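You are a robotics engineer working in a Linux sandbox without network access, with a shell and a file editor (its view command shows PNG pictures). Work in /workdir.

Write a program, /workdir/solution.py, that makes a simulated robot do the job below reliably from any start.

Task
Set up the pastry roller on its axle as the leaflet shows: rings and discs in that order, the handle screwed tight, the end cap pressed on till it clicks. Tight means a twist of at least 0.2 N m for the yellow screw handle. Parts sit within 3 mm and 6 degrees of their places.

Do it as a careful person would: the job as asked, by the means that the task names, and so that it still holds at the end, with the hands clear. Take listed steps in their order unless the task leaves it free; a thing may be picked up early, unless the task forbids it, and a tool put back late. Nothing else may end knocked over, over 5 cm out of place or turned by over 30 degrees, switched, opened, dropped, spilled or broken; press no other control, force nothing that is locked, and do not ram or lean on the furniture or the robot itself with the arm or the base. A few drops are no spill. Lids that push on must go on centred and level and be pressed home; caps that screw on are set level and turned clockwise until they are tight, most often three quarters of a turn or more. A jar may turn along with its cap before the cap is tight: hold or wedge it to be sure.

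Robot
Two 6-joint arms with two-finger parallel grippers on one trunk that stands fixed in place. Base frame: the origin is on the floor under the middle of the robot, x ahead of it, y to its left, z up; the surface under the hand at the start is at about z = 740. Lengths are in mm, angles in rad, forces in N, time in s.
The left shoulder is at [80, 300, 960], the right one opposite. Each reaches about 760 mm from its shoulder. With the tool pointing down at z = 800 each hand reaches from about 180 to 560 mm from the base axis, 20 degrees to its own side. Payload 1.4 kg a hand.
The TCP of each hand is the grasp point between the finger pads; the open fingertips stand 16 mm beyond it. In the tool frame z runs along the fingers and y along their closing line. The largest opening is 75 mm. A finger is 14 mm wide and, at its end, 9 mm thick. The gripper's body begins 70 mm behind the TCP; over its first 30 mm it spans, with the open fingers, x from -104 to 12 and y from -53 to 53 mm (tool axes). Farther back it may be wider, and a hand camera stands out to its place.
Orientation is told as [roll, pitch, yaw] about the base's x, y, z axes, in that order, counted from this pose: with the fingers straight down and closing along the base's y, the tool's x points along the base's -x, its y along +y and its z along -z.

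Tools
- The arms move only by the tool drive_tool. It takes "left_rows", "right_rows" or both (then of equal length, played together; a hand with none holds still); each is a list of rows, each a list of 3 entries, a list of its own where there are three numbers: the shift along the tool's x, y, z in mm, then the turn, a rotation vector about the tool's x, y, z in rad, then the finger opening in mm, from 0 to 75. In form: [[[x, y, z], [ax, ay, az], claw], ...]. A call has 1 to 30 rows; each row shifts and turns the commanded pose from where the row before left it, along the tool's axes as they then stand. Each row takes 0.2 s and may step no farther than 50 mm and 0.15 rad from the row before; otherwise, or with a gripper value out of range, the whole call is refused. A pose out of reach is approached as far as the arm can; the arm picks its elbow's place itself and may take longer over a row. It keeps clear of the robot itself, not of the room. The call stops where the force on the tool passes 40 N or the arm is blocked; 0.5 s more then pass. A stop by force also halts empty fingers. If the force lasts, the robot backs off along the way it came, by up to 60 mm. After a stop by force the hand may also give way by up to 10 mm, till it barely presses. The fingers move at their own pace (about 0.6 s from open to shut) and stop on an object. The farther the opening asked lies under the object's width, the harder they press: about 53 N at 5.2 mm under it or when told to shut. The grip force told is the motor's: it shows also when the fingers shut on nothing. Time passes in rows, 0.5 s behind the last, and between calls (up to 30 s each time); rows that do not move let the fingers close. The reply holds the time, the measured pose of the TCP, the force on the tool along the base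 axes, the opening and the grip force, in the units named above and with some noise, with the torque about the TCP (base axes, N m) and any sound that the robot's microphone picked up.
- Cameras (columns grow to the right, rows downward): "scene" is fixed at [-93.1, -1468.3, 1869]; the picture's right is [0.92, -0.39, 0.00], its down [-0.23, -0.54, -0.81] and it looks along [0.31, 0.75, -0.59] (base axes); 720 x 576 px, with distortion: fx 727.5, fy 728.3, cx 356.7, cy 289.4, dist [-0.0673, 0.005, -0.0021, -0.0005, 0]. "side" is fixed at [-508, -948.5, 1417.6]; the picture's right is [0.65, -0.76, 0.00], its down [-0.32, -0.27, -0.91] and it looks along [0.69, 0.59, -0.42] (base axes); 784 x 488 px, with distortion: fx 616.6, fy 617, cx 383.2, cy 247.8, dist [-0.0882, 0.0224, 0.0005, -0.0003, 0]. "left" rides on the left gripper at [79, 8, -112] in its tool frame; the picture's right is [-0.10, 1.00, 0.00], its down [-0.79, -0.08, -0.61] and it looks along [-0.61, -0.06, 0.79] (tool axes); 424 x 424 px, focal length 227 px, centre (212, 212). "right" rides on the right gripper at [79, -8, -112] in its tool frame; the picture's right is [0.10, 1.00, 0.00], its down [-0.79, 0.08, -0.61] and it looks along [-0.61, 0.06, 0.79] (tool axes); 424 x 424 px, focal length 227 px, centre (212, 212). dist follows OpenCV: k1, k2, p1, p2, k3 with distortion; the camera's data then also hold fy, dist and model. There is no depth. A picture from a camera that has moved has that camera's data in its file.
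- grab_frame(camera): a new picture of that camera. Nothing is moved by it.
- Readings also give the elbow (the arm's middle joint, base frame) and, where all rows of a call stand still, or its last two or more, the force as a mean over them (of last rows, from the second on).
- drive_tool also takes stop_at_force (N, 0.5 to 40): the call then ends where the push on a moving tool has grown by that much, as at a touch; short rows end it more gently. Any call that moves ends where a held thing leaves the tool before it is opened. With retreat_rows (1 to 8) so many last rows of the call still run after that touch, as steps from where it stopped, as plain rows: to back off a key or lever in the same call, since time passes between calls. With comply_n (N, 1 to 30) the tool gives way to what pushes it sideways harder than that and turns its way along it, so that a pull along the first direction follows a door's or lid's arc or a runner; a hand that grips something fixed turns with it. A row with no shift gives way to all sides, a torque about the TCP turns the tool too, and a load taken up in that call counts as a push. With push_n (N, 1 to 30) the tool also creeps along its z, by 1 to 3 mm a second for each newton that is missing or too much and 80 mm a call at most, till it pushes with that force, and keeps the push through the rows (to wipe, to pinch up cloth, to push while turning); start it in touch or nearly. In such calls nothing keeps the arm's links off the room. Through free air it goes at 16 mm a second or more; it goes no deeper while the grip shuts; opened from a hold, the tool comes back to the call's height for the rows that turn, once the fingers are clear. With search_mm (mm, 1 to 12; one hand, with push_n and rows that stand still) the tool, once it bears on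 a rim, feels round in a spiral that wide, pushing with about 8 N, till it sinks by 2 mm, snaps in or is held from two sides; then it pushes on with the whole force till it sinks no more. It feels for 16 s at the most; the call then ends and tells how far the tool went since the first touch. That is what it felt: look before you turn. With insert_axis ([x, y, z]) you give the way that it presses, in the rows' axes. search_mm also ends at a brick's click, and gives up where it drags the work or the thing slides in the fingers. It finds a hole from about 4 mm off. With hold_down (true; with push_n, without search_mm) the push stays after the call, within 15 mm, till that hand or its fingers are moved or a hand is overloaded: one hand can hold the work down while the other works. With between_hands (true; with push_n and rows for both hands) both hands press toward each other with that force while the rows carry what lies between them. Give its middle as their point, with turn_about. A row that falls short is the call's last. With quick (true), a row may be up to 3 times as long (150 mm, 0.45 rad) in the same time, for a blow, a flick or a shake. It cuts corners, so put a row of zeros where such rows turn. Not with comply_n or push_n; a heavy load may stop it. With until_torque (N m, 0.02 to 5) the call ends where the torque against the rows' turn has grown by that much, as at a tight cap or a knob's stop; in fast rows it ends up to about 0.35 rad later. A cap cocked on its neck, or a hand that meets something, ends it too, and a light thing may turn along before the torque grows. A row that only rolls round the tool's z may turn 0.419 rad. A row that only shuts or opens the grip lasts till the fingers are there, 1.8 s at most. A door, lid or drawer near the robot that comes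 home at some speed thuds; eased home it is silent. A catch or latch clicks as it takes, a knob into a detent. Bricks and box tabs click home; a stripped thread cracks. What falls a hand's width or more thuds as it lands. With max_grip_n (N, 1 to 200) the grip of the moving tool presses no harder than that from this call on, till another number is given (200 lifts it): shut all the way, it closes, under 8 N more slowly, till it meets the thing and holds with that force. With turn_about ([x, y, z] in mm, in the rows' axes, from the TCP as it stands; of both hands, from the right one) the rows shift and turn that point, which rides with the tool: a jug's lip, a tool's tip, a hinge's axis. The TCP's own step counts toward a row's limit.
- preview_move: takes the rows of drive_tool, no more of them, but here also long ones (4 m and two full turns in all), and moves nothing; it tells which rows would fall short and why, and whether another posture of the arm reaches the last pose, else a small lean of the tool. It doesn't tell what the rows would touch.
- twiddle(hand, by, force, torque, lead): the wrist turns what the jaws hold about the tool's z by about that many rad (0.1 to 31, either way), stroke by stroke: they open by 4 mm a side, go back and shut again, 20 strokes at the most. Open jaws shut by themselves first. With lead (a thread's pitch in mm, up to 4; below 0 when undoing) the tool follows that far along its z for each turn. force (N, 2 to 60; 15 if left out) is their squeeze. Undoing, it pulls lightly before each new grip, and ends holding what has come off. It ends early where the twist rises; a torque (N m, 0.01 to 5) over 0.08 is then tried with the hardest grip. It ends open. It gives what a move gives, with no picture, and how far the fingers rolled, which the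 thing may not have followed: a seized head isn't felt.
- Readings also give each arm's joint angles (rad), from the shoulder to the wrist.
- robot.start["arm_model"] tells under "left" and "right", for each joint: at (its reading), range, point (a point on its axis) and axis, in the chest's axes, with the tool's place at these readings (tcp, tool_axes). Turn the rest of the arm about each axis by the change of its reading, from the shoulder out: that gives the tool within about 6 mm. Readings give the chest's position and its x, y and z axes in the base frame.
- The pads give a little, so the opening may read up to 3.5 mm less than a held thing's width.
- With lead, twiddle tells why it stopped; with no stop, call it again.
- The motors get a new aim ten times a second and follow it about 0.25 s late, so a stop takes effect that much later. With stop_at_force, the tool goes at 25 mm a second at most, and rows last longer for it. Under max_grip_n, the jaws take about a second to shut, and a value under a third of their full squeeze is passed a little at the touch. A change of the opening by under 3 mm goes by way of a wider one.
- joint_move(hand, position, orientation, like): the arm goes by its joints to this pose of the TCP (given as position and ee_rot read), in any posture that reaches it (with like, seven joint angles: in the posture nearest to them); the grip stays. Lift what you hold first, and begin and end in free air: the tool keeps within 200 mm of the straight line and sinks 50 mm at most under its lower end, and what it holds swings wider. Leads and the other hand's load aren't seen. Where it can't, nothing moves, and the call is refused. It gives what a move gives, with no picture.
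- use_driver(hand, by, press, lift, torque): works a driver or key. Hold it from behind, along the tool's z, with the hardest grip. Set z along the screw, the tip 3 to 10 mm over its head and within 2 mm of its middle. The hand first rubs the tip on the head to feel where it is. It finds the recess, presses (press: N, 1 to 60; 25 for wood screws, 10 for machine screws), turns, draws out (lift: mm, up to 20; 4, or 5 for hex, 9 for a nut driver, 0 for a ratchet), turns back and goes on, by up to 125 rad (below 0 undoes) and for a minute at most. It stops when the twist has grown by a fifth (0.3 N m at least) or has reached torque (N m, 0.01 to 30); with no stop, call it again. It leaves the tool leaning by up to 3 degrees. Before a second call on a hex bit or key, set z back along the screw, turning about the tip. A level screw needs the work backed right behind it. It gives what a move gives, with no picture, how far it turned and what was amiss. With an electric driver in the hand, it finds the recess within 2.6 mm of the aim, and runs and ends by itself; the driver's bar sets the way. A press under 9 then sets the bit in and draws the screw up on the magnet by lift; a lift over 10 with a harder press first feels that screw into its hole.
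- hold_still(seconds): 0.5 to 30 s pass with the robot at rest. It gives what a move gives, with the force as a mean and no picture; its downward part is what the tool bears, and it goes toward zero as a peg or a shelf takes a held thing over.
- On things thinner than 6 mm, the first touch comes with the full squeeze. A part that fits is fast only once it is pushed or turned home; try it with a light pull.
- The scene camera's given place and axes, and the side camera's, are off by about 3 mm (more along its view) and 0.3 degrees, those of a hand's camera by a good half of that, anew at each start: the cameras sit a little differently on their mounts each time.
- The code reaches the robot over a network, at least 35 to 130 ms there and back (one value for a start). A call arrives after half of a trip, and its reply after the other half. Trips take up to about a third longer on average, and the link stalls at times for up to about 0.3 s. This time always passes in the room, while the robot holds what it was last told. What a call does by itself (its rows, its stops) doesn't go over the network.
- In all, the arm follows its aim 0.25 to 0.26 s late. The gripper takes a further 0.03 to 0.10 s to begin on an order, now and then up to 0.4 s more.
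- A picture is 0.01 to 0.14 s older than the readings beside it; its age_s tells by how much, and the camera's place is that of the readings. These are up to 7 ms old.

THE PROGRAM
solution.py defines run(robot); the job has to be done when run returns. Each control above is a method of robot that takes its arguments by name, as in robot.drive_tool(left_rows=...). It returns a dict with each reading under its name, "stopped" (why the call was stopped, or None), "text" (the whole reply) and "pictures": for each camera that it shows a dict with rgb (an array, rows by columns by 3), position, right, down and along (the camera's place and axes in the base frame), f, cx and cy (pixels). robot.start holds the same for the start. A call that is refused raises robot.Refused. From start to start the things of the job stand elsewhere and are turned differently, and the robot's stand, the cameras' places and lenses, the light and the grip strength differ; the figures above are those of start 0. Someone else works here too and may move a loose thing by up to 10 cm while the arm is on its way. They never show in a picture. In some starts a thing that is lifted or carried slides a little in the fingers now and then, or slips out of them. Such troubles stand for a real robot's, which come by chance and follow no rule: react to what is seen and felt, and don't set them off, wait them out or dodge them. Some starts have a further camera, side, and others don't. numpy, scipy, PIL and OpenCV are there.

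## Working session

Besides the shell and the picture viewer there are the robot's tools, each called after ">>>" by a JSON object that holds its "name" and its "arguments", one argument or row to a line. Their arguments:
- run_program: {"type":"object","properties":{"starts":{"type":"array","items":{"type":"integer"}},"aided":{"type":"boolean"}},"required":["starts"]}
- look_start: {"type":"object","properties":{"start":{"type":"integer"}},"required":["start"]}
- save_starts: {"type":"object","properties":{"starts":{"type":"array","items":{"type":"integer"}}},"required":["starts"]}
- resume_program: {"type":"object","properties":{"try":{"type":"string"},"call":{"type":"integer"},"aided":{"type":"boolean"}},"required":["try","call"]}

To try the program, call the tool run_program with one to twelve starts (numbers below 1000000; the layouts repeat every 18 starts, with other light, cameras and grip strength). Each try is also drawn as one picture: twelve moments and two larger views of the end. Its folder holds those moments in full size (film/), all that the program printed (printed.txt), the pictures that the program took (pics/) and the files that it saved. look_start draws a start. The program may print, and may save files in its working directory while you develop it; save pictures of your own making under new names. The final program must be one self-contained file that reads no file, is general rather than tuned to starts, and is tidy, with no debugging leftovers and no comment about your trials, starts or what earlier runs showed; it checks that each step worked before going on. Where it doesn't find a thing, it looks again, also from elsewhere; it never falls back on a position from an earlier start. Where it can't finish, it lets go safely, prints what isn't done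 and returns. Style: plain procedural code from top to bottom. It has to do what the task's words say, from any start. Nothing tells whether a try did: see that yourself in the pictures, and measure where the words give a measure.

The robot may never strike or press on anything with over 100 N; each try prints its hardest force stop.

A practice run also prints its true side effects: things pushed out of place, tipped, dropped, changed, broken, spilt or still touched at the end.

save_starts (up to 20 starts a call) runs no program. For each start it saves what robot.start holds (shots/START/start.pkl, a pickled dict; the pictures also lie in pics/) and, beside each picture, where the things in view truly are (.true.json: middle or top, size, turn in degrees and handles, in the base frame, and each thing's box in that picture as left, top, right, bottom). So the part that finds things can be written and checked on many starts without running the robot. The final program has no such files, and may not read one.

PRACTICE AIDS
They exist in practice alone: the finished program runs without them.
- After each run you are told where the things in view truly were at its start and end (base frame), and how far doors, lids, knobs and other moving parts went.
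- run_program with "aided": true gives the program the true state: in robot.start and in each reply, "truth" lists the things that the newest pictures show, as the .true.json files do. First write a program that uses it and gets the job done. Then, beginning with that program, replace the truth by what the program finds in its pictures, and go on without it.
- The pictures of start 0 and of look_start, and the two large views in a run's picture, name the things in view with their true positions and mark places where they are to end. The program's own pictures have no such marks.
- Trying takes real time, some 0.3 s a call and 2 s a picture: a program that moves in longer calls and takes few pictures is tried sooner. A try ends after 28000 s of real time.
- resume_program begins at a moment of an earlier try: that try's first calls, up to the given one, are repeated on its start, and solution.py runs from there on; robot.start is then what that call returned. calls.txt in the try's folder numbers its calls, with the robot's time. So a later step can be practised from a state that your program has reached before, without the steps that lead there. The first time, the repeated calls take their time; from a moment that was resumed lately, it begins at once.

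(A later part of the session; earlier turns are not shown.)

```bash
cd /workdir; mkdir -p v; python3 -c "
import pickle,json,glob,numpy as np,cv2
for i in range(18):
    s=pickle.load(open(f'shots/{i}/start.pkl','rb'))
    T={}
    print('---',i,list(s['pictures']),s['left_position'],s['right_position'],s['chest position'],s['pictures']['scene']['position'],s['pictures']['scene']['rgb'].shape,s['pictures']['right']['rgb'].shape,s['pictures']['right']['f'])
    t=json.load(open(f'shots/{i}/pics/000_scene.true.json'))
    for x in t['things']: print('   ',x['name'],x['centre'],x['size'],x['yaw'],x['foot_top_z'])
"
```

```text
--- 0 ['scene', 'right', 'left', 'side'] [305.6, 300.7, 1015.7] [241.8, -354.5, 1016.3] [0.1, 0.0, 960.0] [  -93.1 -1468.3  1869. ] (576, 720, 3) (424, 424, 3) 227.0
    white guide ring [401.0, -313.0, 761.0] [56.0, 56.0, 10.0] -94.0 [756.0, 766.0]
    yellow fluted disc [328.0, -135.0, 761.0] [53.0, 53.0, 10.0] -94.0 [756.0, 766.0]
    orange ribbed ring [521.0, -450.0, 749.0] [48.0, 48.0, 18.0] -167.0 [740.0, 758.0]
    yellow fluted disc [407.0, -227.0, 761.0] [53.0, 53.0, 10.0] -94.0 [756.0, 766.0]
    green dotted ring [475.0, -41.0, 749.0] [48.0, 48.0, 18.0] 1.0 [740.0, 758.0]
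    yellow fluted disc [487.0, -320.0, 761.0] [53.0, 53.0, 10.0] -94.0 [756.0, 766.0]
    blue grooved ring [320.0, -406.0, 749.0] [48.0, 48.0, 18.0] 18.0 [740.0, 758.0]
    yellow fluted disc [322.0, -221.0, 761.0] [53.0, 53.0, 10.0] -94.0 [756.0, 766.0]
    white guide ring [500.0, -148.0, 761.0] [56.0, 56.0, 10.0] -94.0 [756.0, 766.0]
    yellow screw handle [624.0, -367.0, 772.0] [34.0, 34.0, 64.0] 151.0 [740.0, 804.0]
    black end cap [489.0, -537.0, 749.0] [28.0, 28.0, 18.0] -15.0 [740.0, 757.0]
    roller axle [388.0, -432.0, 844.0] [34.0, 34.0, 193.0] -90.0 [748.0, 941.0]
    clear gift box [383.0, 278.0, 758.0] [162.0, 162.0, 36.0] -90.0 [740.0, 776.0]
    yellow pineapple cookie [326.0, 126.0, 757.0] [35.0, 35.0, 26.0] -90.0 [744.0, 770.0]
    brown cocoa cookie [392.0, 126.0, 757.0] [35.0, 35.0, 26.0] -90.0 [744.0, 770.0]
    red divider strip [517.0, 373.0, 760.0] [154.0, 3.0, 24.0] -90.0 [748.0, 772.0]
--- 1 ['scene', 'right', 'left', 'side'] [298.0, 259.5, 1016.5] [265.1, -70.9, 1015.8] [-0.1, 0.1, 960.0] [ 639.3 -524.9 1494.6] (576, 720, 3) (424, 424, 3) 227.0
    white guide ring [414.0, 55.0, 761.0] [56.0, 56.0, 10.0] -41.0 [756.0, 766.0]
    yellow fluted disc [228.0, 104.0, 761.0] [53.0, 53.0, 10.0] -41.0 [756.0, 766.0]
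    orange ribbed ring [443.0, 287.0, 749.0] [48.0, 48.0, 18.0] 53.0 [740.0, 758.0]
    yellow fluted disc [349.0, 111.0, 761.0] [53.0, 53.0, 10.0] -41.0 [756.0, 766.0]
    green dotted ring [336.0, -60.0, 754.0] [48.0, 48.0, 18.0] -30.0 [739.0, 769.0]
    yellow fluted disc [471.0, 119.0, 761.0] [53.0, 53.0, 10.0] -41.0 [756.0, 766.0]
    blue grooved ring [528.0, 233.0, 749.0] [48.0, 48.0, 18.0] -140.0 [740.0, 758.0]
    yellow fluted disc [292.0, 47.0, 761.0] [53.0, 53.0, 10.0] -41.0 [756.0, 766.0]
    white guide ring [341.0, 233.0, 761.0] [56.0, 56.0, 10.0] -41.0 [756.0, 766.0]
    yellow screw handle [588.0, 71.0, 772.0] [34.0, 34.0, 64.0] -118.0 [740.0, 804.0]
    black end cap [660.0, 45.0, 749.0] [28.0, 28.0, 18.0] 178.0 [740.0, 757.0]
    roller axle [474.0, -66.0, 844.0] [34.0, 34.0, 193.0] -45.0 [748.0, 941.0]
    brown cocoa cookie [175.0, 331.0, 757.0] [35.0, 35.0, 26.0] -45.0 [744.0, 770.0]
    yellow pineapple cookie [269.0, 424.0, 757.0] [35.0, 35.0, 26.0] -45.0 [744.0, 770.0]
    yellow pineapple cookie [129.0, 284.0, 757.0] [35.0, 35.0, 26.0] -45.0 [744.0, 770.0]
    wooden peg board [349.0, 111.0, 751.0] [244.0, 244.0, 23.0] -41.0 [740.0, 763.0]
--- 2 ['scene', 'right', 'left', 'side'] [300.9, 144.3, 1017.3] [294.2, -154.9, 1017.0] [-0.1, -0.0, 960.0] [ 559.5 -533.7 1595.6] (576, 720, 3) (424, 424, 3) 227.0
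    white guide ring [455.0, -4.0, 761.0] [56.0, 56.0, 10.0] -40.0 [756.0, 766.0]
    yellow fluted disc [268.0, 42.0, 761.0] [53.0, 53.0, 10.0] -40.0 [756.0, 766.0]
    orange ribbed ring [716.0, -43.0, 749.0] [48.0, 48.0, 18.0] -180.0 [740.0, 758.0]
    yellow fluted disc [389.0, 52.0, 761.0] [53.0, 53.0, 10.0] -40.0 [756.0, 766.0]
    green dotted ring [631.0, -115.0, 749.0] [48.0, 48.0, 18.0] -90.0 [740.0, 758.0]
    yellow fluted disc [510.0, 62.0, 761.0] [53.0, 53.0, 10.0] -40.0 [756.0, 766.0]
    blue grooved ring [520.0, 187.0, 749.0] [48.0, 48.0, 18.0] -17.0 [740.0, 758.0]
    yellow fluted disc [333.0, -14.0, 761.0] [53.0, 53.0, 10.0] -40.0 [756.0, 766.0]
    white guide ring [380.0, 173.0, 761.0] [56.0, 56.0, 10.0] -40.0 [756.0, 766.0]
    yellow screw handle [416.0, 293.0, 772.0] [34.0, 34.0, 64.0] 58.0 [740.0, 804.0]
    black end cap [513.0, -174.0, 749.0] [28.0, 28.0, 18.0] -75.0 [740.0, 757.0]
    wooden peg board [389.0, 52.0, 751.0] [244.0, 244.0, 23.0] -40.0 [740.0, 763.0]
    roller axle [509.0, -102.0, 844.0] [34.0, 34.0, 193.0] -45.0 [748.0, 941.0]
    yellow pineapple cookie [164.0, 249.0, 757.0] [35.0, 35.0, 26.0] -45.0 [744.0, 770.0]
    brown cocoa cookie [211.0, 296.0, 757.0] [35.0, 35.0, 26.0] -45.0 [744.0, 770.0]
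    brown cocoa cookie [117.0, 202.0, 757.0] [35.0, 35.0, 26.0] -45.0 [744.0, 770.0]
--- 3 ['scene', 'right', 'left', 'side'] [300.7, 149.7, 1017.1] [294.5, -149.4, 1017.3] [0.1, -0.0, 960.1] [ 718.2 -484.6 1568. ] (576, 720, 3) (424, 424, 3) 227.0
    white guide ring [442.0, 25.0, 761.0] [56.0, 56.0, 10.0] -48.0 [756.0, 766.0]
    yellow fluted disc [263.0, 96.0, 761.0] [53.0, 53.0, 10.0] -48.0 [756.0, 766.0]
    orange ribbed ring [519.0, -25.0, 749.0] [48.0, 48.0, 18.0] -25.0 [740.0, 758.0]
    yellow fluted disc [385.0, 89.0, 761.0] [53.0, 53.0, 10.0] -48.0 [756.0, 766.0]
    green dotted ring [670.0, 55.0, 749.0] [48.0, 48.0, 18.0] -82.0 [740.0, 758.0]
    yellow fluted disc [506.0, 83.0, 761.0] [53.0, 53.0, 10.0] -48.0 [756.0, 766.0]
    blue grooved ring [400.0, -77.0, 754.0] [48.0, 48.0, 18.0] -55.0 [739.0, 769.0]
    yellow fluted disc [321.0, 32.0, 761.0] [53.0, 53.0, 10.0] -48.0 [756.0, 766.0]
    white guide ring [392.0, 211.0, 761.0] [56.0, 56.0, 10.0] -48.0 [756.0, 766.0]
    yellow screw handle [578.0, -155.0, 772.0] [34.0, 34.0, 64.0] -90.0 [740.0, 804.0]
    black end cap [514.0, -210.0, 749.0] [28.0, 28.0, 18.0] -32.0 [740.0, 757.0]
    wooden peg board [385.0, 89.0, 751.0] [244.0, 244.0, 23.0] -48.0 [740.0, 763.0]
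    roller axle [509.0, -102.0, 844.0] [34.0, 34.0, 193.0] -45.0 [748.0, 941.0]
    yellow pineapple cookie [164.0, 249.0, 757.0] [35.0, 35.0, 26.0] -45.0 [744.0, 770.0]
    brown cocoa cookie [211.0, 296.0, 757.0] [35.0, 35.0, 26.0] -45.0 [744.0, 770.0]
    brown cocoa cookie [117.0, 202.0, 757.0] [35.0, 35.0, 26.0] -45.0 [744.0, 770.0]
--- 4 ['scene', 'right', 'left', 'side'] [295.8, 154.0, 1017.2] [257.4, -95.0, 1016.7] [-0.1, 0.0, 960.0] [   6.4 -791.9 1704.7] (576, 720, 3) (424, 424, 3) 227.0
    white guide ring [436.0, 2.0, 761.0] [56.0, 56.0, 10.0] -91.0 [756.0, 766.0]
    yellow fluted disc [352.0, 175.0, 761.0] [53.0, 53.0, 10.0] -91.0 [756.0, 766.0]
    orange ribbed ring [614.0, -83.0, 749.0] [48.0, 48.0, 18.0] 44.0 [740.0, 758.0]
    yellow fluted disc [437.0, 88.0, 761.0] [53.0, 53.0, 10.0] -91.0 [756.0, 766.0]
    green dotted ring [584.0, 94.0, 749.0] [48.0, 48.0, 18.0] -162.0 [740.0, 758.0]
    yellow fluted disc [522.0, 1.0, 761.0] [53.0, 53.0, 10.0] -91.0 [756.0, 766.0]
    blue grooved ring [604.0, 187.0, 749.0] [48.0, 48.0, 18.0] -92.0 [740.0, 758.0]
    yellow fluted disc [351.0, 89.0, 761.0] [53.0, 53.0, 10.0] -91.0 [756.0, 766.0]
    white guide ring [524.0, 173.0, 761.0] [56.0, 56.0, 10.0] -91.0 [756.0, 766.0]
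    yellow screw handle [270.0, 23.0, 772.0] [34.0, 34.0, 64.0] 89.0 [740.0, 804.0]
    black end cap [472.0, -199.0, 749.0] [28.0, 28.0, 18.0] 97.0 [740.0, 757.0]
    roller axle [388.0, -132.0, 844.0] [34.0, 34.0, 193.0] -90.0 [748.0, 941.0]
    wooden peg board [437.0, 88.0, 751.0] [244.0, 244.0, 23.0] -91.0 [740.0, 763.0]
    brown cocoa cookie [326.0, 360.0, 757.0] [35.0, 35.0, 26.0] -90.0 [744.0, 770.0]
    yellow pineapple cookie [392.0, 360.0, 757.0] [35.0, 35.0, 26.0] -90.0 [744.0, 770.0]
    brown cocoa cookie [458.0, 360.0, 757.0] [35.0, 35.0, 26.0] -90.0 [744.0, 770.0]
--- 5 ['scene', 'right', 'left', 'side'] [255.1, 468.6, 1013.8] [268.4, -454.0, 1014.1] [0.1, 0.1, 960.2] [ 479.5 -539.2 1675.5] (576, 720, 3) (424, 424, 3) 227.0
    white guide ring [427.0, 0.0, 761.0] [56.0, 56.0, 10.0] -45.0 [756.0, 766.0]
    yellow fluted disc [244.0, 61.0, 761.0] [53.0, 53.0, 10.0] -45.0 [756.0, 766.0]
    orange ribbed ring [449.0, -141.0, 749.0] [48.0, 48.0, 18.0] -163.0 [740.0, 758.0]
    yellow fluted disc [366.0, 61.0, 761.0] [53.0, 53.0, 10.0] -45.0 [756.0, 766.0]
    green dotted ring [672.0, -44.0, 749.0] [48.0, 48.0, 18.0] 24.0 [740.0, 758.0]
    yellow fluted disc [487.0, 61.0, 761.0] [53.0, 53.0, 10.0] -45.0 [756.0, 766.0]
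    blue grooved ring [564.0, 22.0, 749.0] [48.0, 48.0, 18.0] 110.0 [740.0, 758.0]
    yellow fluted disc [305.0, 0.0, 761.0] [53.0, 53.0, 10.0] -45.0 [756.0, 766.0]
    white guide ring [365.0, 183.0, 761.0] [56.0, 56.0, 10.0] -45.0 [756.0, 766.0]
    yellow screw handle [599.0, -91.0, 772.0] [34.0, 34.0, 64.0] -43.0 [740.0, 804.0]
    black end cap [547.0, 220.0, 749.0] [28.0, 28.0, 18.0] -137.0 [740.0, 757.0]
    brown cocoa cookie [257.0, 436.0, 757.0] [35.0, 35.0, 26.0] -45.0 [744.0, 770.0]
    yellow pineapple cookie [211.0, 389.0, 757.0] [35.0, 35.0, 26.0] -45.0 [744.0, 770.0]
    yellow pineapple cookie [304.0, 389.0, 757.0] [35.0, 35.0, 26.0] -45.0 [744.0, 770.0]
    leaflet [275.0, 696.0, 873.0] [420.0, 193.0, 265.0] -45.0 [740.0, 1005.0]
    white sugar cookie [164.0, 342.0, 757.0] [35.0, 35.0, 26.0] -45.0 [744.0, 770.0]
--- 6 ['scene', 'right', 'left', 'side'] [306.1, 300.2, 1016.1] [283.7, -342.9, 1016.5] [0.1, -0.1, 960.0] [ -151.2 -1068.6  1570.4] (576, 720, 3) (424, 424, 3) 227.0
    white guide ring [419.0, -217.0, 761.0] [56.0, 56.0, 10.0] -90.0 [756.0, 766.0]
    yellow fluted disc [334.0, -44.0, 761.0] [53.0, 53.0, 10.0] -90.0 [756.0, 766.0]
    orange ribbed ring [565.0, -438.0, 749.0] [48.0, 48.0, 18.0] -6.0 [740.0, 758.0]
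    yellow fluted disc [420.0, -131.0, 761.0] [53.0, 53.0, 10.0] -90.0 [756.0, 766.0]
    green dotted ring [462.0, -485.0, 749.0] [48.0, 48.0, 18.0] -100.0 [740.0, 758.0]
    yellow fluted disc [505.0, -217.0, 761.0] [53.0, 53.0, 10.0] -90.0 [756.0, 766.0]
    blue grooved ring [469.0, -328.0, 749.0] [48.0, 48.0, 18.0] 156.0 [740.0, 758.0]
    yellow fluted disc [334.0, -130.0, 761.0] [53.0, 53.0, 10.0] -90.0 [756.0, 766.0]
    white guide ring [506.0, -45.0, 761.0] [56.0, 56.0, 10.0] -90.0 [756.0, 766.0]
    yellow screw handle [377.0, -478.0, 772.0] [34.0, 34.0, 64.0] 165.0 [740.0, 804.0]
    black end cap [629.0, -477.0, 749.0] [28.0, 28.0, 18.0] -90.0 [740.0, 757.0]
    roller axle [388.0, -382.0, 844.0] [34.0, 34.0, 193.0] -90.0 [748.0, 941.0]
    clear gift box [383.0, 328.0, 758.0] [162.0, 162.0, 36.0] -90.0 [740.0, 776.0]
    yellow pineapple cookie [326.0, 176.0, 757.0] [35.0, 35.0, 26.0] -90.0 [744.0, 770.0]
    brown cocoa cookie [392.0, 176.0, 757.0] [35.0, 35.0, 26.0] -90.0 [744.0, 770.0]
    brown cocoa cookie [326.0, 110.0, 757.0] [35.0, 35.0, 26.0] -90.0 [744.0, 770.0]
--- 7 ['scene', 'right', 'left', 'side'] [269.7, 450.4, 1014.9] [293.0, -156.9, 1017.2] [0.1, -0.1, 960.1] [ 657.8 -927.5 1627.9] (576, 720, 3) (424, 424, 3) 227.0
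    white guide ring [479.0, -29.0, 761.0] [56.0, 56.0, 10.0] -48.0 [756.0, 766.0]
    yellow fluted disc [300.0, 41.0, 761.0] [53.0, 53.0, 10.0] -48.0 [756.0, 766.0]
    orange ribbed ring [710.0, -29.0, 749.0] [48.0, 48.0, 18.0] 80.0 [740.0, 758.0]
    yellow fluted disc [421.0, 35.0, 761.0] [53.0, 53.0, 10.0] -48.0 [756.0, 766.0]
    green dotted ring [581.0, -67.0, 749.0] [48.0, 48.0, 18.0] 28.0 [740.0, 758.0]
    yellow fluted disc [542.0, 28.0, 761.0] [53.0, 53.0, 10.0] -48.0 [756.0, 766.0]
    blue grooved ring [286.0, 166.0, 749.0] [48.0, 48.0, 18.0] -138.0 [740.0, 758.0]
    yellow fluted disc [357.0, -23.0, 761.0] [53.0, 53.0, 10.0] -48.0 [756.0, 766.0]
    white guide ring [427.0, 156.0, 761.0] [56.0, 56.0, 10.0] -48.0 [756.0, 766.0]
    yellow screw handle [564.0, 201.0, 772.0] [34.0, 34.0, 64.0] -72.0 [740.0, 804.0]
    black end cap [523.0, -252.0, 749.0] [28.0, 28.0, 18.0] -42.0 [740.0, 757.0]
    brown cocoa cookie [293.0, 400.0, 757.0] [35.0, 35.0, 26.0] -45.0 [744.0, 770.0]
    yellow pineapple cookie [246.0, 354.0, 757.0] [35.0, 35.0, 26.0] -45.0 [744.0, 770.0]
    leaflet [310.0, 661.0, 873.0] [420.0, 193.0, 265.0] -45.0 [740.0, 1005.0]
    yellow pineapple cookie [339.0, 354.0, 757.0] [35.0, 35.0, 26.0] -45.0 [744.0, 770.0]
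    white sugar cookie [199.0, 307.0, 757.0] [35.0, 35.0, 26.0] -45.0 [744.0, 770.0]
--- 8 ['scene', 'right', 'left', 'side'] [279.2, 186.2, 1016.5] [269.2, -57.0, 1016.6] [-0.1, 0.1, 959.7] [ 490.1 -677.7 1436.3] (576, 720, 3) (424, 424, 3) 227.0
    white guide ring [450.0, 92.0, 761.0] [56.0, 56.0, 10.0] -45.0 [756.0, 766.0]
    yellow fluted disc [267.0, 153.0, 761.0] [53.0, 53.0, 10.0] -45.0 [756.0, 766.0]
    orange ribbed ring [622.0, 185.0, 749.0] [48.0, 48.0, 18.0] -73.0 [740.0, 758.0]
    yellow fluted disc [389.0, 153.0, 761.0] [53.0, 53.0, 10.0] -45.0 [756.0, 766.0]
    green dotted ring [411.0, -30.0, 753.0] [48.0, 48.0, 18.0] -168.0 [738.0, 768.0]
    yellow fluted disc [511.0, 153.0, 761.0] [53.0, 53.0, 10.0] -45.0 [756.0, 766.0]
    blue grooved ring [305.0, 8.0, 749.0] [48.0, 48.0, 18.0] -108.0 [740.0, 758.0]
    yellow fluted disc [328.0, 92.0, 761.0] [53.0, 53.0, 10.0] -45.0 [756.0, 766.0]
    white guide ring [389.0, 274.0, 761.0] [56.0, 56.0, 10.0] -45.0 [756.0, 766.0]
    yellow screw handle [603.0, -45.0, 772.0] [34.0, 34.0, 64.0] 76.0 [740.0, 804.0]
    black end cap [509.0, 308.0, 749.0] [28.0, 28.0, 18.0] 41.0 [740.0, 757.0]
    wooden peg board [389.0, 153.0, 751.0] [244.0, 244.0, 23.0] -45.0 [740.0, 763.0]
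    yellow pineapple cookie [164.0, 320.0, 757.0] [35.0, 35.0, 26.0] -45.0 [744.0, 770.0]
    roller axle [509.0, -31.0, 844.0] [34.0, 34.0, 193.0] -45.0 [748.0, 941.0]
    brown cocoa cookie [117.0, 273.0, 757.0] [35.0, 35.0, 26.0] -45.0 [744.0, 770.0]
    brown cocoa cookie [211.0, 366.0, 757.0] [35.0, 35.0, 26.0] -45.0 [744.0, 770.0]
--- 9 ['scene', 'right', 'left', 'side'] [307.6, 298.8, 1015.4] [158.8, -537.1, 1015.5] [-0.1, -0.0, 960.0] [ 648.1  584.9 1494.9] (576, 720, 3) (424, 424, 3) 227.0
    white guide ring [358.0, -364.0, 761.0] [56.0, 56.0, 10.0] -88.0 [756.0, 766.0]
    yellow fluted disc [267.0, -195.0, 761.0] [53.0, 53.0, 10.0] -88.0 [756.0, 766.0]
    orange ribbed ring [404.0, -83.0, 749.0] [48.0, 48.0, 18.0] 27.0 [740.0, 758.0]
    yellow fluted disc [355.0, -278.0, 761.0] [53.0, 53.0, 10.0] -88.0 [756.0, 766.0]
    green dotted ring [270.0, -472.0, 749.0] [48.0, 48.0, 18.0] 46.0 [740.0, 758.0]
    yellow fluted disc [444.0, -361.0, 761.0] [53.0, 53.0, 10.0] -88.0 [756.0, 766.0]
    blue grooved ring [574.0, -297.0, 749.0] [48.0, 48.0, 18.0] -92.0 [740.0, 758.0]
    yellow fluted disc [269.0, -281.0, 761.0] [53.0, 53.0, 10.0] -88.0 [756.0, 766.0]
    white guide ring [438.0, -189.0, 761.0] [56.0, 56.0, 10.0] -88.0 [756.0, 766.0]
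    yellow screw handle [442.0, -540.0, 772.0] [34.0, 34.0, 64.0] -149.0 [740.0, 804.0]
    black end cap [560.0, -515.0, 749.0] [28.0, 28.0, 18.0] 168.0 [740.0, 757.0]
    clear gift box [333.0, 228.0, 758.0] [162.0, 162.0, 36.0] -90.0 [740.0, 776.0]
    roller axle [338.0, -482.0, 844.0] [34.0, 34.0, 193.0] -90.0 [748.0, 941.0]
    red divider strip [467.0, 323.0, 760.0] [154.0, 3.0, 24.0] -90.0 [748.0, 772.0]
    red divider strip [500.0, 323.0, 760.0] [154.0, 3.0, 24.0] -90.0 [748.0, 772.0]
    red divider strip [533.0, 323.0, 760.0] [154.0, 3.0, 24.0] -90.0 [748.0, 772.0]
--- 10 ['scene', 'right', 'left', 'side'] [305.1, 300.0, 1016.3] [159.1, -538.5, 1016.5] [0.1, 0.1, 960.0] [ 101.8  375.1 1709.5] (576, 720, 3) (424, 424, 3) 227.0
    white guide ring [410.0, -378.0, 761.0] [56.0, 56.0, 10.0] -87.0 [756.0, 766.0]
    yellow fluted disc [315.0, -210.0, 761.0] [53.0, 53.0, 10.0] -87.0 [756.0, 766.0]
    orange ribbed ring [492.0, -525.0, 749.0] [48.0, 48.0, 18.0] -9.0 [740.0, 758.0]
    yellow fluted disc [406.0, -292.0, 761.0] [53.0, 53.0, 10.0] -87.0 [756.0, 766.0]
    green dotted ring [612.0, -474.0, 749.0] [48.0, 48.0, 18.0] -64.0 [740.0, 758.0]
    yellow fluted disc [496.0, -373.0, 761.0] [53.0, 53.0, 10.0] -87.0 [756.0, 766.0]
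    blue grooved ring [425.0, -91.0, 749.0] [48.0, 48.0, 18.0] 30.0 [740.0, 758.0]
    yellow fluted disc [320.0, -296.0, 761.0] [53.0, 53.0, 10.0] -87.0 [756.0, 766.0]
    white guide ring [487.0, -201.0, 761.0] [56.0, 56.0, 10.0] -87.0 [756.0, 766.0]
    yellow screw handle [606.0, -240.0, 772.0] [34.0, 34.0, 64.0] 105.0 [740.0, 804.0]
    black end cap [601.0, -295.0, 749.0] [28.0, 28.0, 18.0] -109.0 [740.0, 757.0]
    clear gift box [383.0, 228.0, 758.0] [162.0, 162.0, 36.0] -90.0 [740.0, 776.0]
    roller axle [388.0, -482.0, 844.0] [34.0, 34.0, 193.0] -90.0 [748.0, 941.0]
    red divider strip [517.0, 323.0, 760.0] [154.0, 3.0, 24.0] -90.0 [748.0, 772.0]
    yellow pineapple cookie [326.0, 76.0, 757.0] [35.0, 35.0, 26.0] -90.0 [744.0, 770.0]
    brown cocoa cookie [392.0, 76.0, 757.0] [35.0, 35.0, 26.0] -90.0 [744.0, 770.0]
--- 11 ['scene', 'right', 'left', 'side'] [288.5, 168.0, 1016.9] [263.5, -68.0, 1016.7] [-0.0, 0.1, 960.0] [ 606.9 -671.2 1397.6] (576, 720, 3) (424, 424, 3) 227.0
    white guide ring [450.0, 21.0, 761.0] [56.0, 56.0, 10.0] -45.0 [756.0, 766.0]
    yellow fluted disc [267.0, 82.0, 761.0] [53.0, 53.0, 10.0] -45.0 [756.0, 766.0]
    orange ribbed ring [489.0, 210.0, 749.0] [48.0, 48.0, 18.0] -67.0 [740.0, 758.0]
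    yellow fluted disc [389.0, 82.0, 761.0] [53.0, 53.0, 10.0] -45.0 [756.0, 766.0]
    green dotted ring [555.0, 155.0, 749.0] [48.0, 48.0, 18.0] 2.0 [740.0, 758.0]
    yellow fluted disc [511.0, 82.0, 761.0] [53.0, 53.0, 10.0] -45.0 [756.0, 766.0]
    blue grooved ring [350.0, -89.0, 749.0] [48.0, 48.0, 18.0] 22.0 [740.0, 758.0]
    yellow fluted disc [328.0, 21.0, 761.0] [53.0, 53.0, 10.0] -45.0 [756.0, 766.0]
    white guide ring [389.0, 204.0, 761.0] [56.0, 56.0, 10.0] -45.0 [756.0, 766.0]
    yellow screw handle [563.0, 25.0, 772.0] [34.0, 34.0, 64.0] 10.0 [740.0, 804.0]
    black end cap [633.0, 36.0, 749.0] [28.0, 28.0, 18.0] -66.0 [740.0, 757.0]
    yellow pineapple cookie [164.0, 249.0, 757.0] [35.0, 35.0, 26.0] -45.0 [744.0, 770.0]
    brown cocoa cookie [211.0, 296.0, 757.0] [35.0, 35.0, 26.0] -45.0 [744.0, 770.0]
    wooden peg board [389.0, 82.0, 751.0] [244.0, 244.0, 23.0] -45.0 [740.0, 763.0]
    roller axle [509.0, -102.0, 844.0] [34.0, 34.0, 193.0] -45.0 [748.0, 941.0]
    long cookie tray [187.0, 319.0, 744.0] [135.0, 330.0, 9.0] -45.0 [740.0, 749.0]
--- 12 ['scene', 'right', 'left', 'side'] [254.5, 302.5, 1016.1] [397.5, -302.8, 884.0] [-0.1, -0.1, 959.9] [ 637.6 -495.  1523.8] (576, 720, 3) (424, 424, 3) 227.0
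    white guide ring [414.0, 127.0, 761.0] [56.0, 56.0, 10.0] -45.0 [756.0, 766.0]
    yellow fluted disc [232.0, 188.0, 761.0] [53.0, 53.0, 10.0] -45.0 [756.0, 766.0]
    orange ribbed ring [610.0, 38.0, 749.0] [48.0, 48.0, 18.0] -37.0 [740.0, 758.0]
    yellow fluted disc [354.0, 188.0, 761.0] [53.0, 53.0, 10.0] -45.0 [756.0, 766.0]
    green dotted ring [547.0, 216.0, 749.0] [48.0, 48.0, 18.0] 65.0 [740.0, 758.0]
    yellow fluted disc [475.0, 188.0, 761.0] [53.0, 53.0, 10.0] -45.0 [756.0, 766.0]
    blue grooved ring [307.0, 376.0, 749.0] [48.0, 48.0, 18.0] -148.0 [740.0, 758.0]
    yellow fluted disc [293.0, 127.0, 761.0] [53.0, 53.0, 10.0] -45.0 [756.0, 766.0]
    white guide ring [354.0, 310.0, 761.0] [56.0, 56.0, 10.0] -45.0 [756.0, 766.0]
    yellow screw handle [523.0, 79.0, 772.0] [34.0, 34.0, 64.0] -8.0 [740.0, 804.0]
    black end cap [523.0, 287.0, 749.0] [28.0, 28.0, 18.0] 162.0 [740.0, 757.0]
    brown cocoa cookie [175.0, 402.0, 757.0] [35.0, 35.0, 26.0] -45.0 [744.0, 770.0]
    yellow pineapple cookie [129.0, 355.0, 757.0] [35.0, 35.0, 26.0] -45.0 [744.0, 770.0]
    wooden peg board [354.0, 188.0, 751.0] [244.0, 244.0, 23.0] -45.0 [740.0, 763.0]
    long cookie tray [152.0, 425.0, 744.0] [135.0, 330.0, 9.0] -45.0 [740.0, 749.0]
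    white sugar cookie [129.0, 448.0, 757.0] [35.0, 35.0, 26.0] -45.0 [744.0, 770.0]
--- 13 ['scene', 'right', 'left', 'side'] [303.5, 140.4, 1016.9] [259.4, -82.2, 1016.4] [0.1, 0.1, 960.0] [ 772.3 -508.2 1490.6] (576, 720, 3) (424, 424, 3) 227.0
    white guide ring [433.0, -11.0, 761.0] [56.0, 56.0, 10.0] -49.0 [756.0, 766.0]
    yellow fluted disc [256.0, 64.0, 761.0] [53.0, 53.0, 10.0] -49.0 [756.0, 766.0]
    orange ribbed ring [633.0, -131.0, 749.0] [48.0, 48.0, 18.0] 21.0 [740.0, 758.0]
    yellow fluted disc [377.0, 54.0, 761.0] [53.0, 53.0, 10.0] -49.0 [756.0, 766.0]
    green dotted ring [295.0, 223.0, 749.0] [48.0, 48.0, 18.0] -135.0 [740.0, 758.0]
    yellow fluted disc [499.0, 45.0, 761.0] [53.0, 53.0, 10.0] -49.0 [756.0, 766.0]
    blue grooved ring [321.0, 120.0, 765.0] [48.0, 48.0, 18.0] -49.0 [756.0, 774.0]
    yellow fluted disc [312.0, -2.0, 761.0] [53.0, 53.0, 10.0] -49.0 [756.0, 766.0]
    white guide ring [387.0, 175.0, 761.0] [56.0, 56.0, 10.0] -49.0 [756.0, 766.0]
    yellow screw handle [585.0, 134.0, 772.0] [34.0, 34.0, 64.0] -21.0 [740.0, 804.0]
    black end cap [625.0, -35.0, 749.0] [28.0, 28.0, 18.0] 70.0 [740.0, 757.0]
    wooden peg board [377.0, 54.0, 751.0] [244.0, 244.0, 23.0] -49.0 [740.0, 763.0]
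    yellow pineapple cookie [164.0, 249.0, 757.0] [35.0, 35.0, 26.0] -45.0 [744.0, 770.0]
    brown cocoa cookie [211.0, 296.0, 757.0] [35.0, 35.0, 26.0] -45.0 [744.0, 770.0]
    brown cocoa cookie [117.0, 202.0, 757.0] [35.0, 35.0, 26.0] -45.0 [744.0, 770.0]
    roller axle [509.0, -102.0, 844.0] [34.0, 34.0, 193.0] -45.0 [748.0, 941.0]
--- 14 ['scene', 'right', 'left', 'side'] [310.6, 242.4, 1017.1] [286.3, -425.9, 1013.6] [-0.1, -0.1, 960.1] [ 544.5 -877.9 1808.9] (576, 720, 3) (424, 424, 3) 227.0
    white guide ring [412.0, 31.0, 761.0] [56.0, 56.0, 10.0] -48.0 [756.0, 766.0]
    yellow fluted disc [233.0, 101.0, 761.0] [53.0, 53.0, 10.0] -48.0 [756.0, 766.0]
    orange ribbed ring [272.0, 283.0, 749.0] [48.0, 48.0, 18.0] -75.0 [740.0, 758.0]
    yellow fluted disc [355.0, 95.0, 761.0] [53.0, 53.0, 10.0] -48.0 [756.0, 766.0]
    green dotted ring [567.0, -91.0, 749.0] [48.0, 48.0, 18.0] -149.0 [740.0, 758.0]
    yellow fluted disc [476.0, 89.0, 761.0] [53.0, 53.0, 10.0] -48.0 [756.0, 766.0]
    blue grooved ring [538.0, 207.0, 749.0] [48.0, 48.0, 18.0] -132.0 [740.0, 758.0]
    yellow fluted disc [291.0, 37.0, 761.0] [53.0, 53.0, 10.0] -48.0 [756.0, 766.0]
    white guide ring [361.0, 216.0, 761.0] [56.0, 56.0, 10.0] -48.0 [756.0, 766.0]
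    yellow screw handle [557.0, 15.0, 772.0] [34.0, 34.0, 64.0] 65.0 [740.0, 804.0]
    black end cap [619.0, -29.0, 749.0] [28.0, 28.0, 18.0] 129.0 [740.0, 757.0]
    brown cocoa cookie [175.0, 331.0, 757.0] [35.0, 35.0, 26.0] -45.0 [744.0, 770.0]
    wooden peg board [355.0, 95.0, 751.0] [244.0, 244.0, 23.0] -48.0 [740.0, 763.0]
    yellow pineapple cookie [269.0, 424.0, 757.0] [35.0, 35.0, 26.0] -45.0 [744.0, 770.0]
    yellow pineapple cookie [129.0, 284.0, 757.0] [35.0, 35.0, 26.0] -45.0 [744.0, 770.0]
    long cookie tray [152.0, 354.0, 744.0] [135.0, 330.0, 9.0] -45.0 [740.0, 749.0]
--- 15 ['scene', 'right', 'left', 'side'] [288.4, 169.4, 1016.9] [268.9, -38.2, 1016.2] [0.1, -0.0, 959.9] [ 478.9 -701.5 1854.7] (576, 720, 3) (424, 424, 3) 227.0
    white guide ring [389.0, 120.0, 761.0] [56.0, 56.0, 10.0] -44.0 [756.0, 766.0]
    yellow fluted disc [205.0, 178.0, 761.0] [53.0, 53.0, 10.0] -44.0 [756.0, 766.0]
    orange ribbed ring [489.0, 18.0, 749.0] [48.0, 48.0, 18.0] 46.0 [740.0, 758.0]
    yellow fluted disc [327.0, 180.0, 761.0] [53.0, 53.0, 10.0] -44.0 [756.0, 766.0]
    green dotted ring [586.0, 73.0, 749.0] [48.0, 48.0, 18.0] 112.0 [740.0, 758.0]
    yellow fluted disc [449.0, 182.0, 761.0] [53.0, 53.0, 10.0] -44.0 [756.0, 766.0]
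    blue grooved ring [411.0, 332.0, 749.0] [48.0, 48.0, 18.0] 136.0 [740.0, 758.0]
    yellow fluted disc [267.0, 118.0, 761.0] [53.0, 53.0, 10.0] -44.0 [756.0, 766.0]
    white guide ring [325.0, 302.0, 761.0] [56.0, 56.0, 10.0] -44.0 [756.0, 766.0]
    yellow screw handle [546.0, 153.0, 772.0] [34.0, 34.0, 64.0] -138.0 [740.0, 804.0]
    black end cap [558.0, -103.0, 749.0] [28.0, 28.0, 18.0] 47.0 [740.0, 757.0]
    roller axle [438.0, -31.0, 844.0] [34.0, 34.0, 193.0] -45.0 [748.0, 941.0]
    wooden peg board [327.0, 180.0, 751.0] [244.0, 244.0, 23.0] -44.0 [740.0, 763.0]
    brown cocoa cookie [140.0, 366.0, 757.0] [35.0, 35.0, 26.0] -45.0 [744.0, 770.0]
    long cookie tray [117.0, 390.0, 744.0] [135.0, 330.0, 9.0] -45.0 [740.0, 749.0]
    yellow pineapple cookie [233.0, 460.0, 757.0] [35.0, 35.0, 26.0] -45.0 [744.0, 770.0]
--- 16 ['scene', 'right', 'left', 'side'] [305.9, 299.7, 1014.9] [159.4, -540.6, 1016.6] [0.1, -0.0, 960.1] [ -48.   337.4 1662.9] (576, 720, 3) (424, 424, 3) 227.0
    white guide ring [413.0, -333.0, 761.0] [56.0, 56.0, 10.0] -103.0 [756.0, 766.0]
    yellow fluted disc [367.0, -146.0, 761.0] [53.0, 53.0, 10.0] -103.0 [756.0, 766.0]
    orange ribbed ring [303.0, -360.0, 754.0] [48.0, 48.0, 18.0] 142.0 [738.0, 770.0]
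    yellow fluted disc [432.0, -249.0, 761.0] [53.0, 53.0, 10.0] -103.0 [756.0, 766.0]
    green dotted ring [432.0, -548.0, 753.0] [48.0, 48.0, 18.0] -39.0 [738.0, 768.0]
    yellow fluted disc [496.0, -352.0, 761.0] [53.0, 53.0, 10.0] -103.0 [756.0, 766.0]
    blue grooved ring [455.0, -104.0, 753.0] [48.0, 48.0, 18.0] -151.0 [738.0, 768.0]
    yellow fluted disc [348.0, -230.0, 761.0] [53.0, 53.0, 10.0] -103.0 [756.0, 766.0]
    white guide ring [534.0, -184.0, 761.0] [56.0, 56.0, 10.0] -103.0 [756.0, 766.0]
    yellow screw handle [581.0, -573.0, 772.0] [34.0, 34.0, 64.0] -38.0 [740.0, 804.0]
    black end cap [620.0, -292.0, 749.0] [28.0, 28.0, 18.0] 104.0 [740.0, 757.0]
    clear gift box [383.0, 228.0, 758.0] [162.0, 162.0, 36.0] -90.0 [740.0, 776.0]
    roller axle [388.0, -482.0, 844.0] [34.0, 34.0, 193.0] -90.0 [748.0, 941.0]
    red divider strip [517.0, 323.0, 760.0] [154.0, 3.0, 24.0] -90.0 [748.0, 772.0]
    yellow pineapple cookie [326.0, 76.0, 757.0] [35.0, 35.0, 26.0] -90.0 [744.0, 770.0]
    brown cocoa cookie [392.0, 76.0, 757.0] [35.0, 35.0, 26.0] -90.0 [744.0, 770.0]
--- 17 ['scene', 'right', 'left', 'side'] [260.9, 297.0, 1016.0] [396.7, -303.4, 884.0] [-0.1, -0.2, 959.9] [ 657.5 -491.2 1488.6] (576, 720, 3) (424, 424, 3) 227.0
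    white guide ring [386.0, 85.0, 761.0] [56.0, 56.0, 10.0] -44.0 [756.0, 766.0]
    yellow fluted disc [202.0, 142.0, 761.0] [53.0, 53.0, 10.0] -44.0 [756.0, 766.0]
    orange ribbed ring [381.0, 349.0, 749.0] [48.0, 48.0, 18.0] -57.0 [740.0, 758.0]
    yellow fluted disc [324.0, 144.0, 761.0] [53.0, 53.0, 10.0] -44.0 [756.0, 766.0]
    green dotted ring [217.0, 309.0, 749.0] [48.0, 48.0, 18.0] 146.0 [740.0, 758.0]
    yellow fluted disc [445.0, 147.0, 761.0] [53.0, 53.0, 10.0] -44.0 [756.0, 766.0]
    blue grooved ring [538.0, 111.0, 749.0] [48.0, 48.0, 18.0] -91.0 [740.0, 758.0]
    yellow fluted disc [264.0, 82.0, 761.0] [53.0, 53.0, 10.0] -44.0 [756.0, 766.0]
    white guide ring [321.0, 266.0, 761.0] [56.0, 56.0, 10.0] -44.0 [756.0, 766.0]
    yellow screw handle [573.0, -65.0, 772.0] [34.0, 34.0, 64.0] 124.0 [740.0, 804.0]
    black end cap [409.0, 285.0, 749.0] [28.0, 28.0, 18.0] 23.0 [740.0, 757.0]
    roller axle [438.0, -31.0, 844.0] [34.0, 34.0, 193.0] -45.0 [748.0, 941.0]
    brown cocoa cookie [140.0, 366.0, 757.0] [35.0, 35.0, 26.0] -45.0 [744.0, 770.0]
    yellow pineapple cookie [233.0, 460.0, 757.0] [35.0, 35.0, 26.0] -45.0 [744.0, 770.0]
    wooden peg board [324.0, 144.0, 751.0] [244.0, 244.0, 23.0] -44.0 [740.0, 763.0]
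    long cookie tray [117.0, 390.0, 744.0] [135.0, 330.0, 9.0] -45.0 [740.0, 749.0]
```

```bash
cd /workdir; python3 -c "
import pickle,json,glob,numpy as np,cv2
S=[pickle.load(open(f'shots/{i}/start.pkl','rb')) for i in range(18)]
for cam in ['scene','side']:
  for k in range(3):
    ims=[cv2.resize(S[i]['pictures'][cam]['rgb'][:,:,::-1],None,fx=1,fy=1) for i in range(6*k,6*k+6)]
    cv2.imwrite(f'v/{cam}{k}.png',np.vstack([np.hstack(ims[:3]),np.hstack(ims[3:])]))
"
```

```text
(no output)
```

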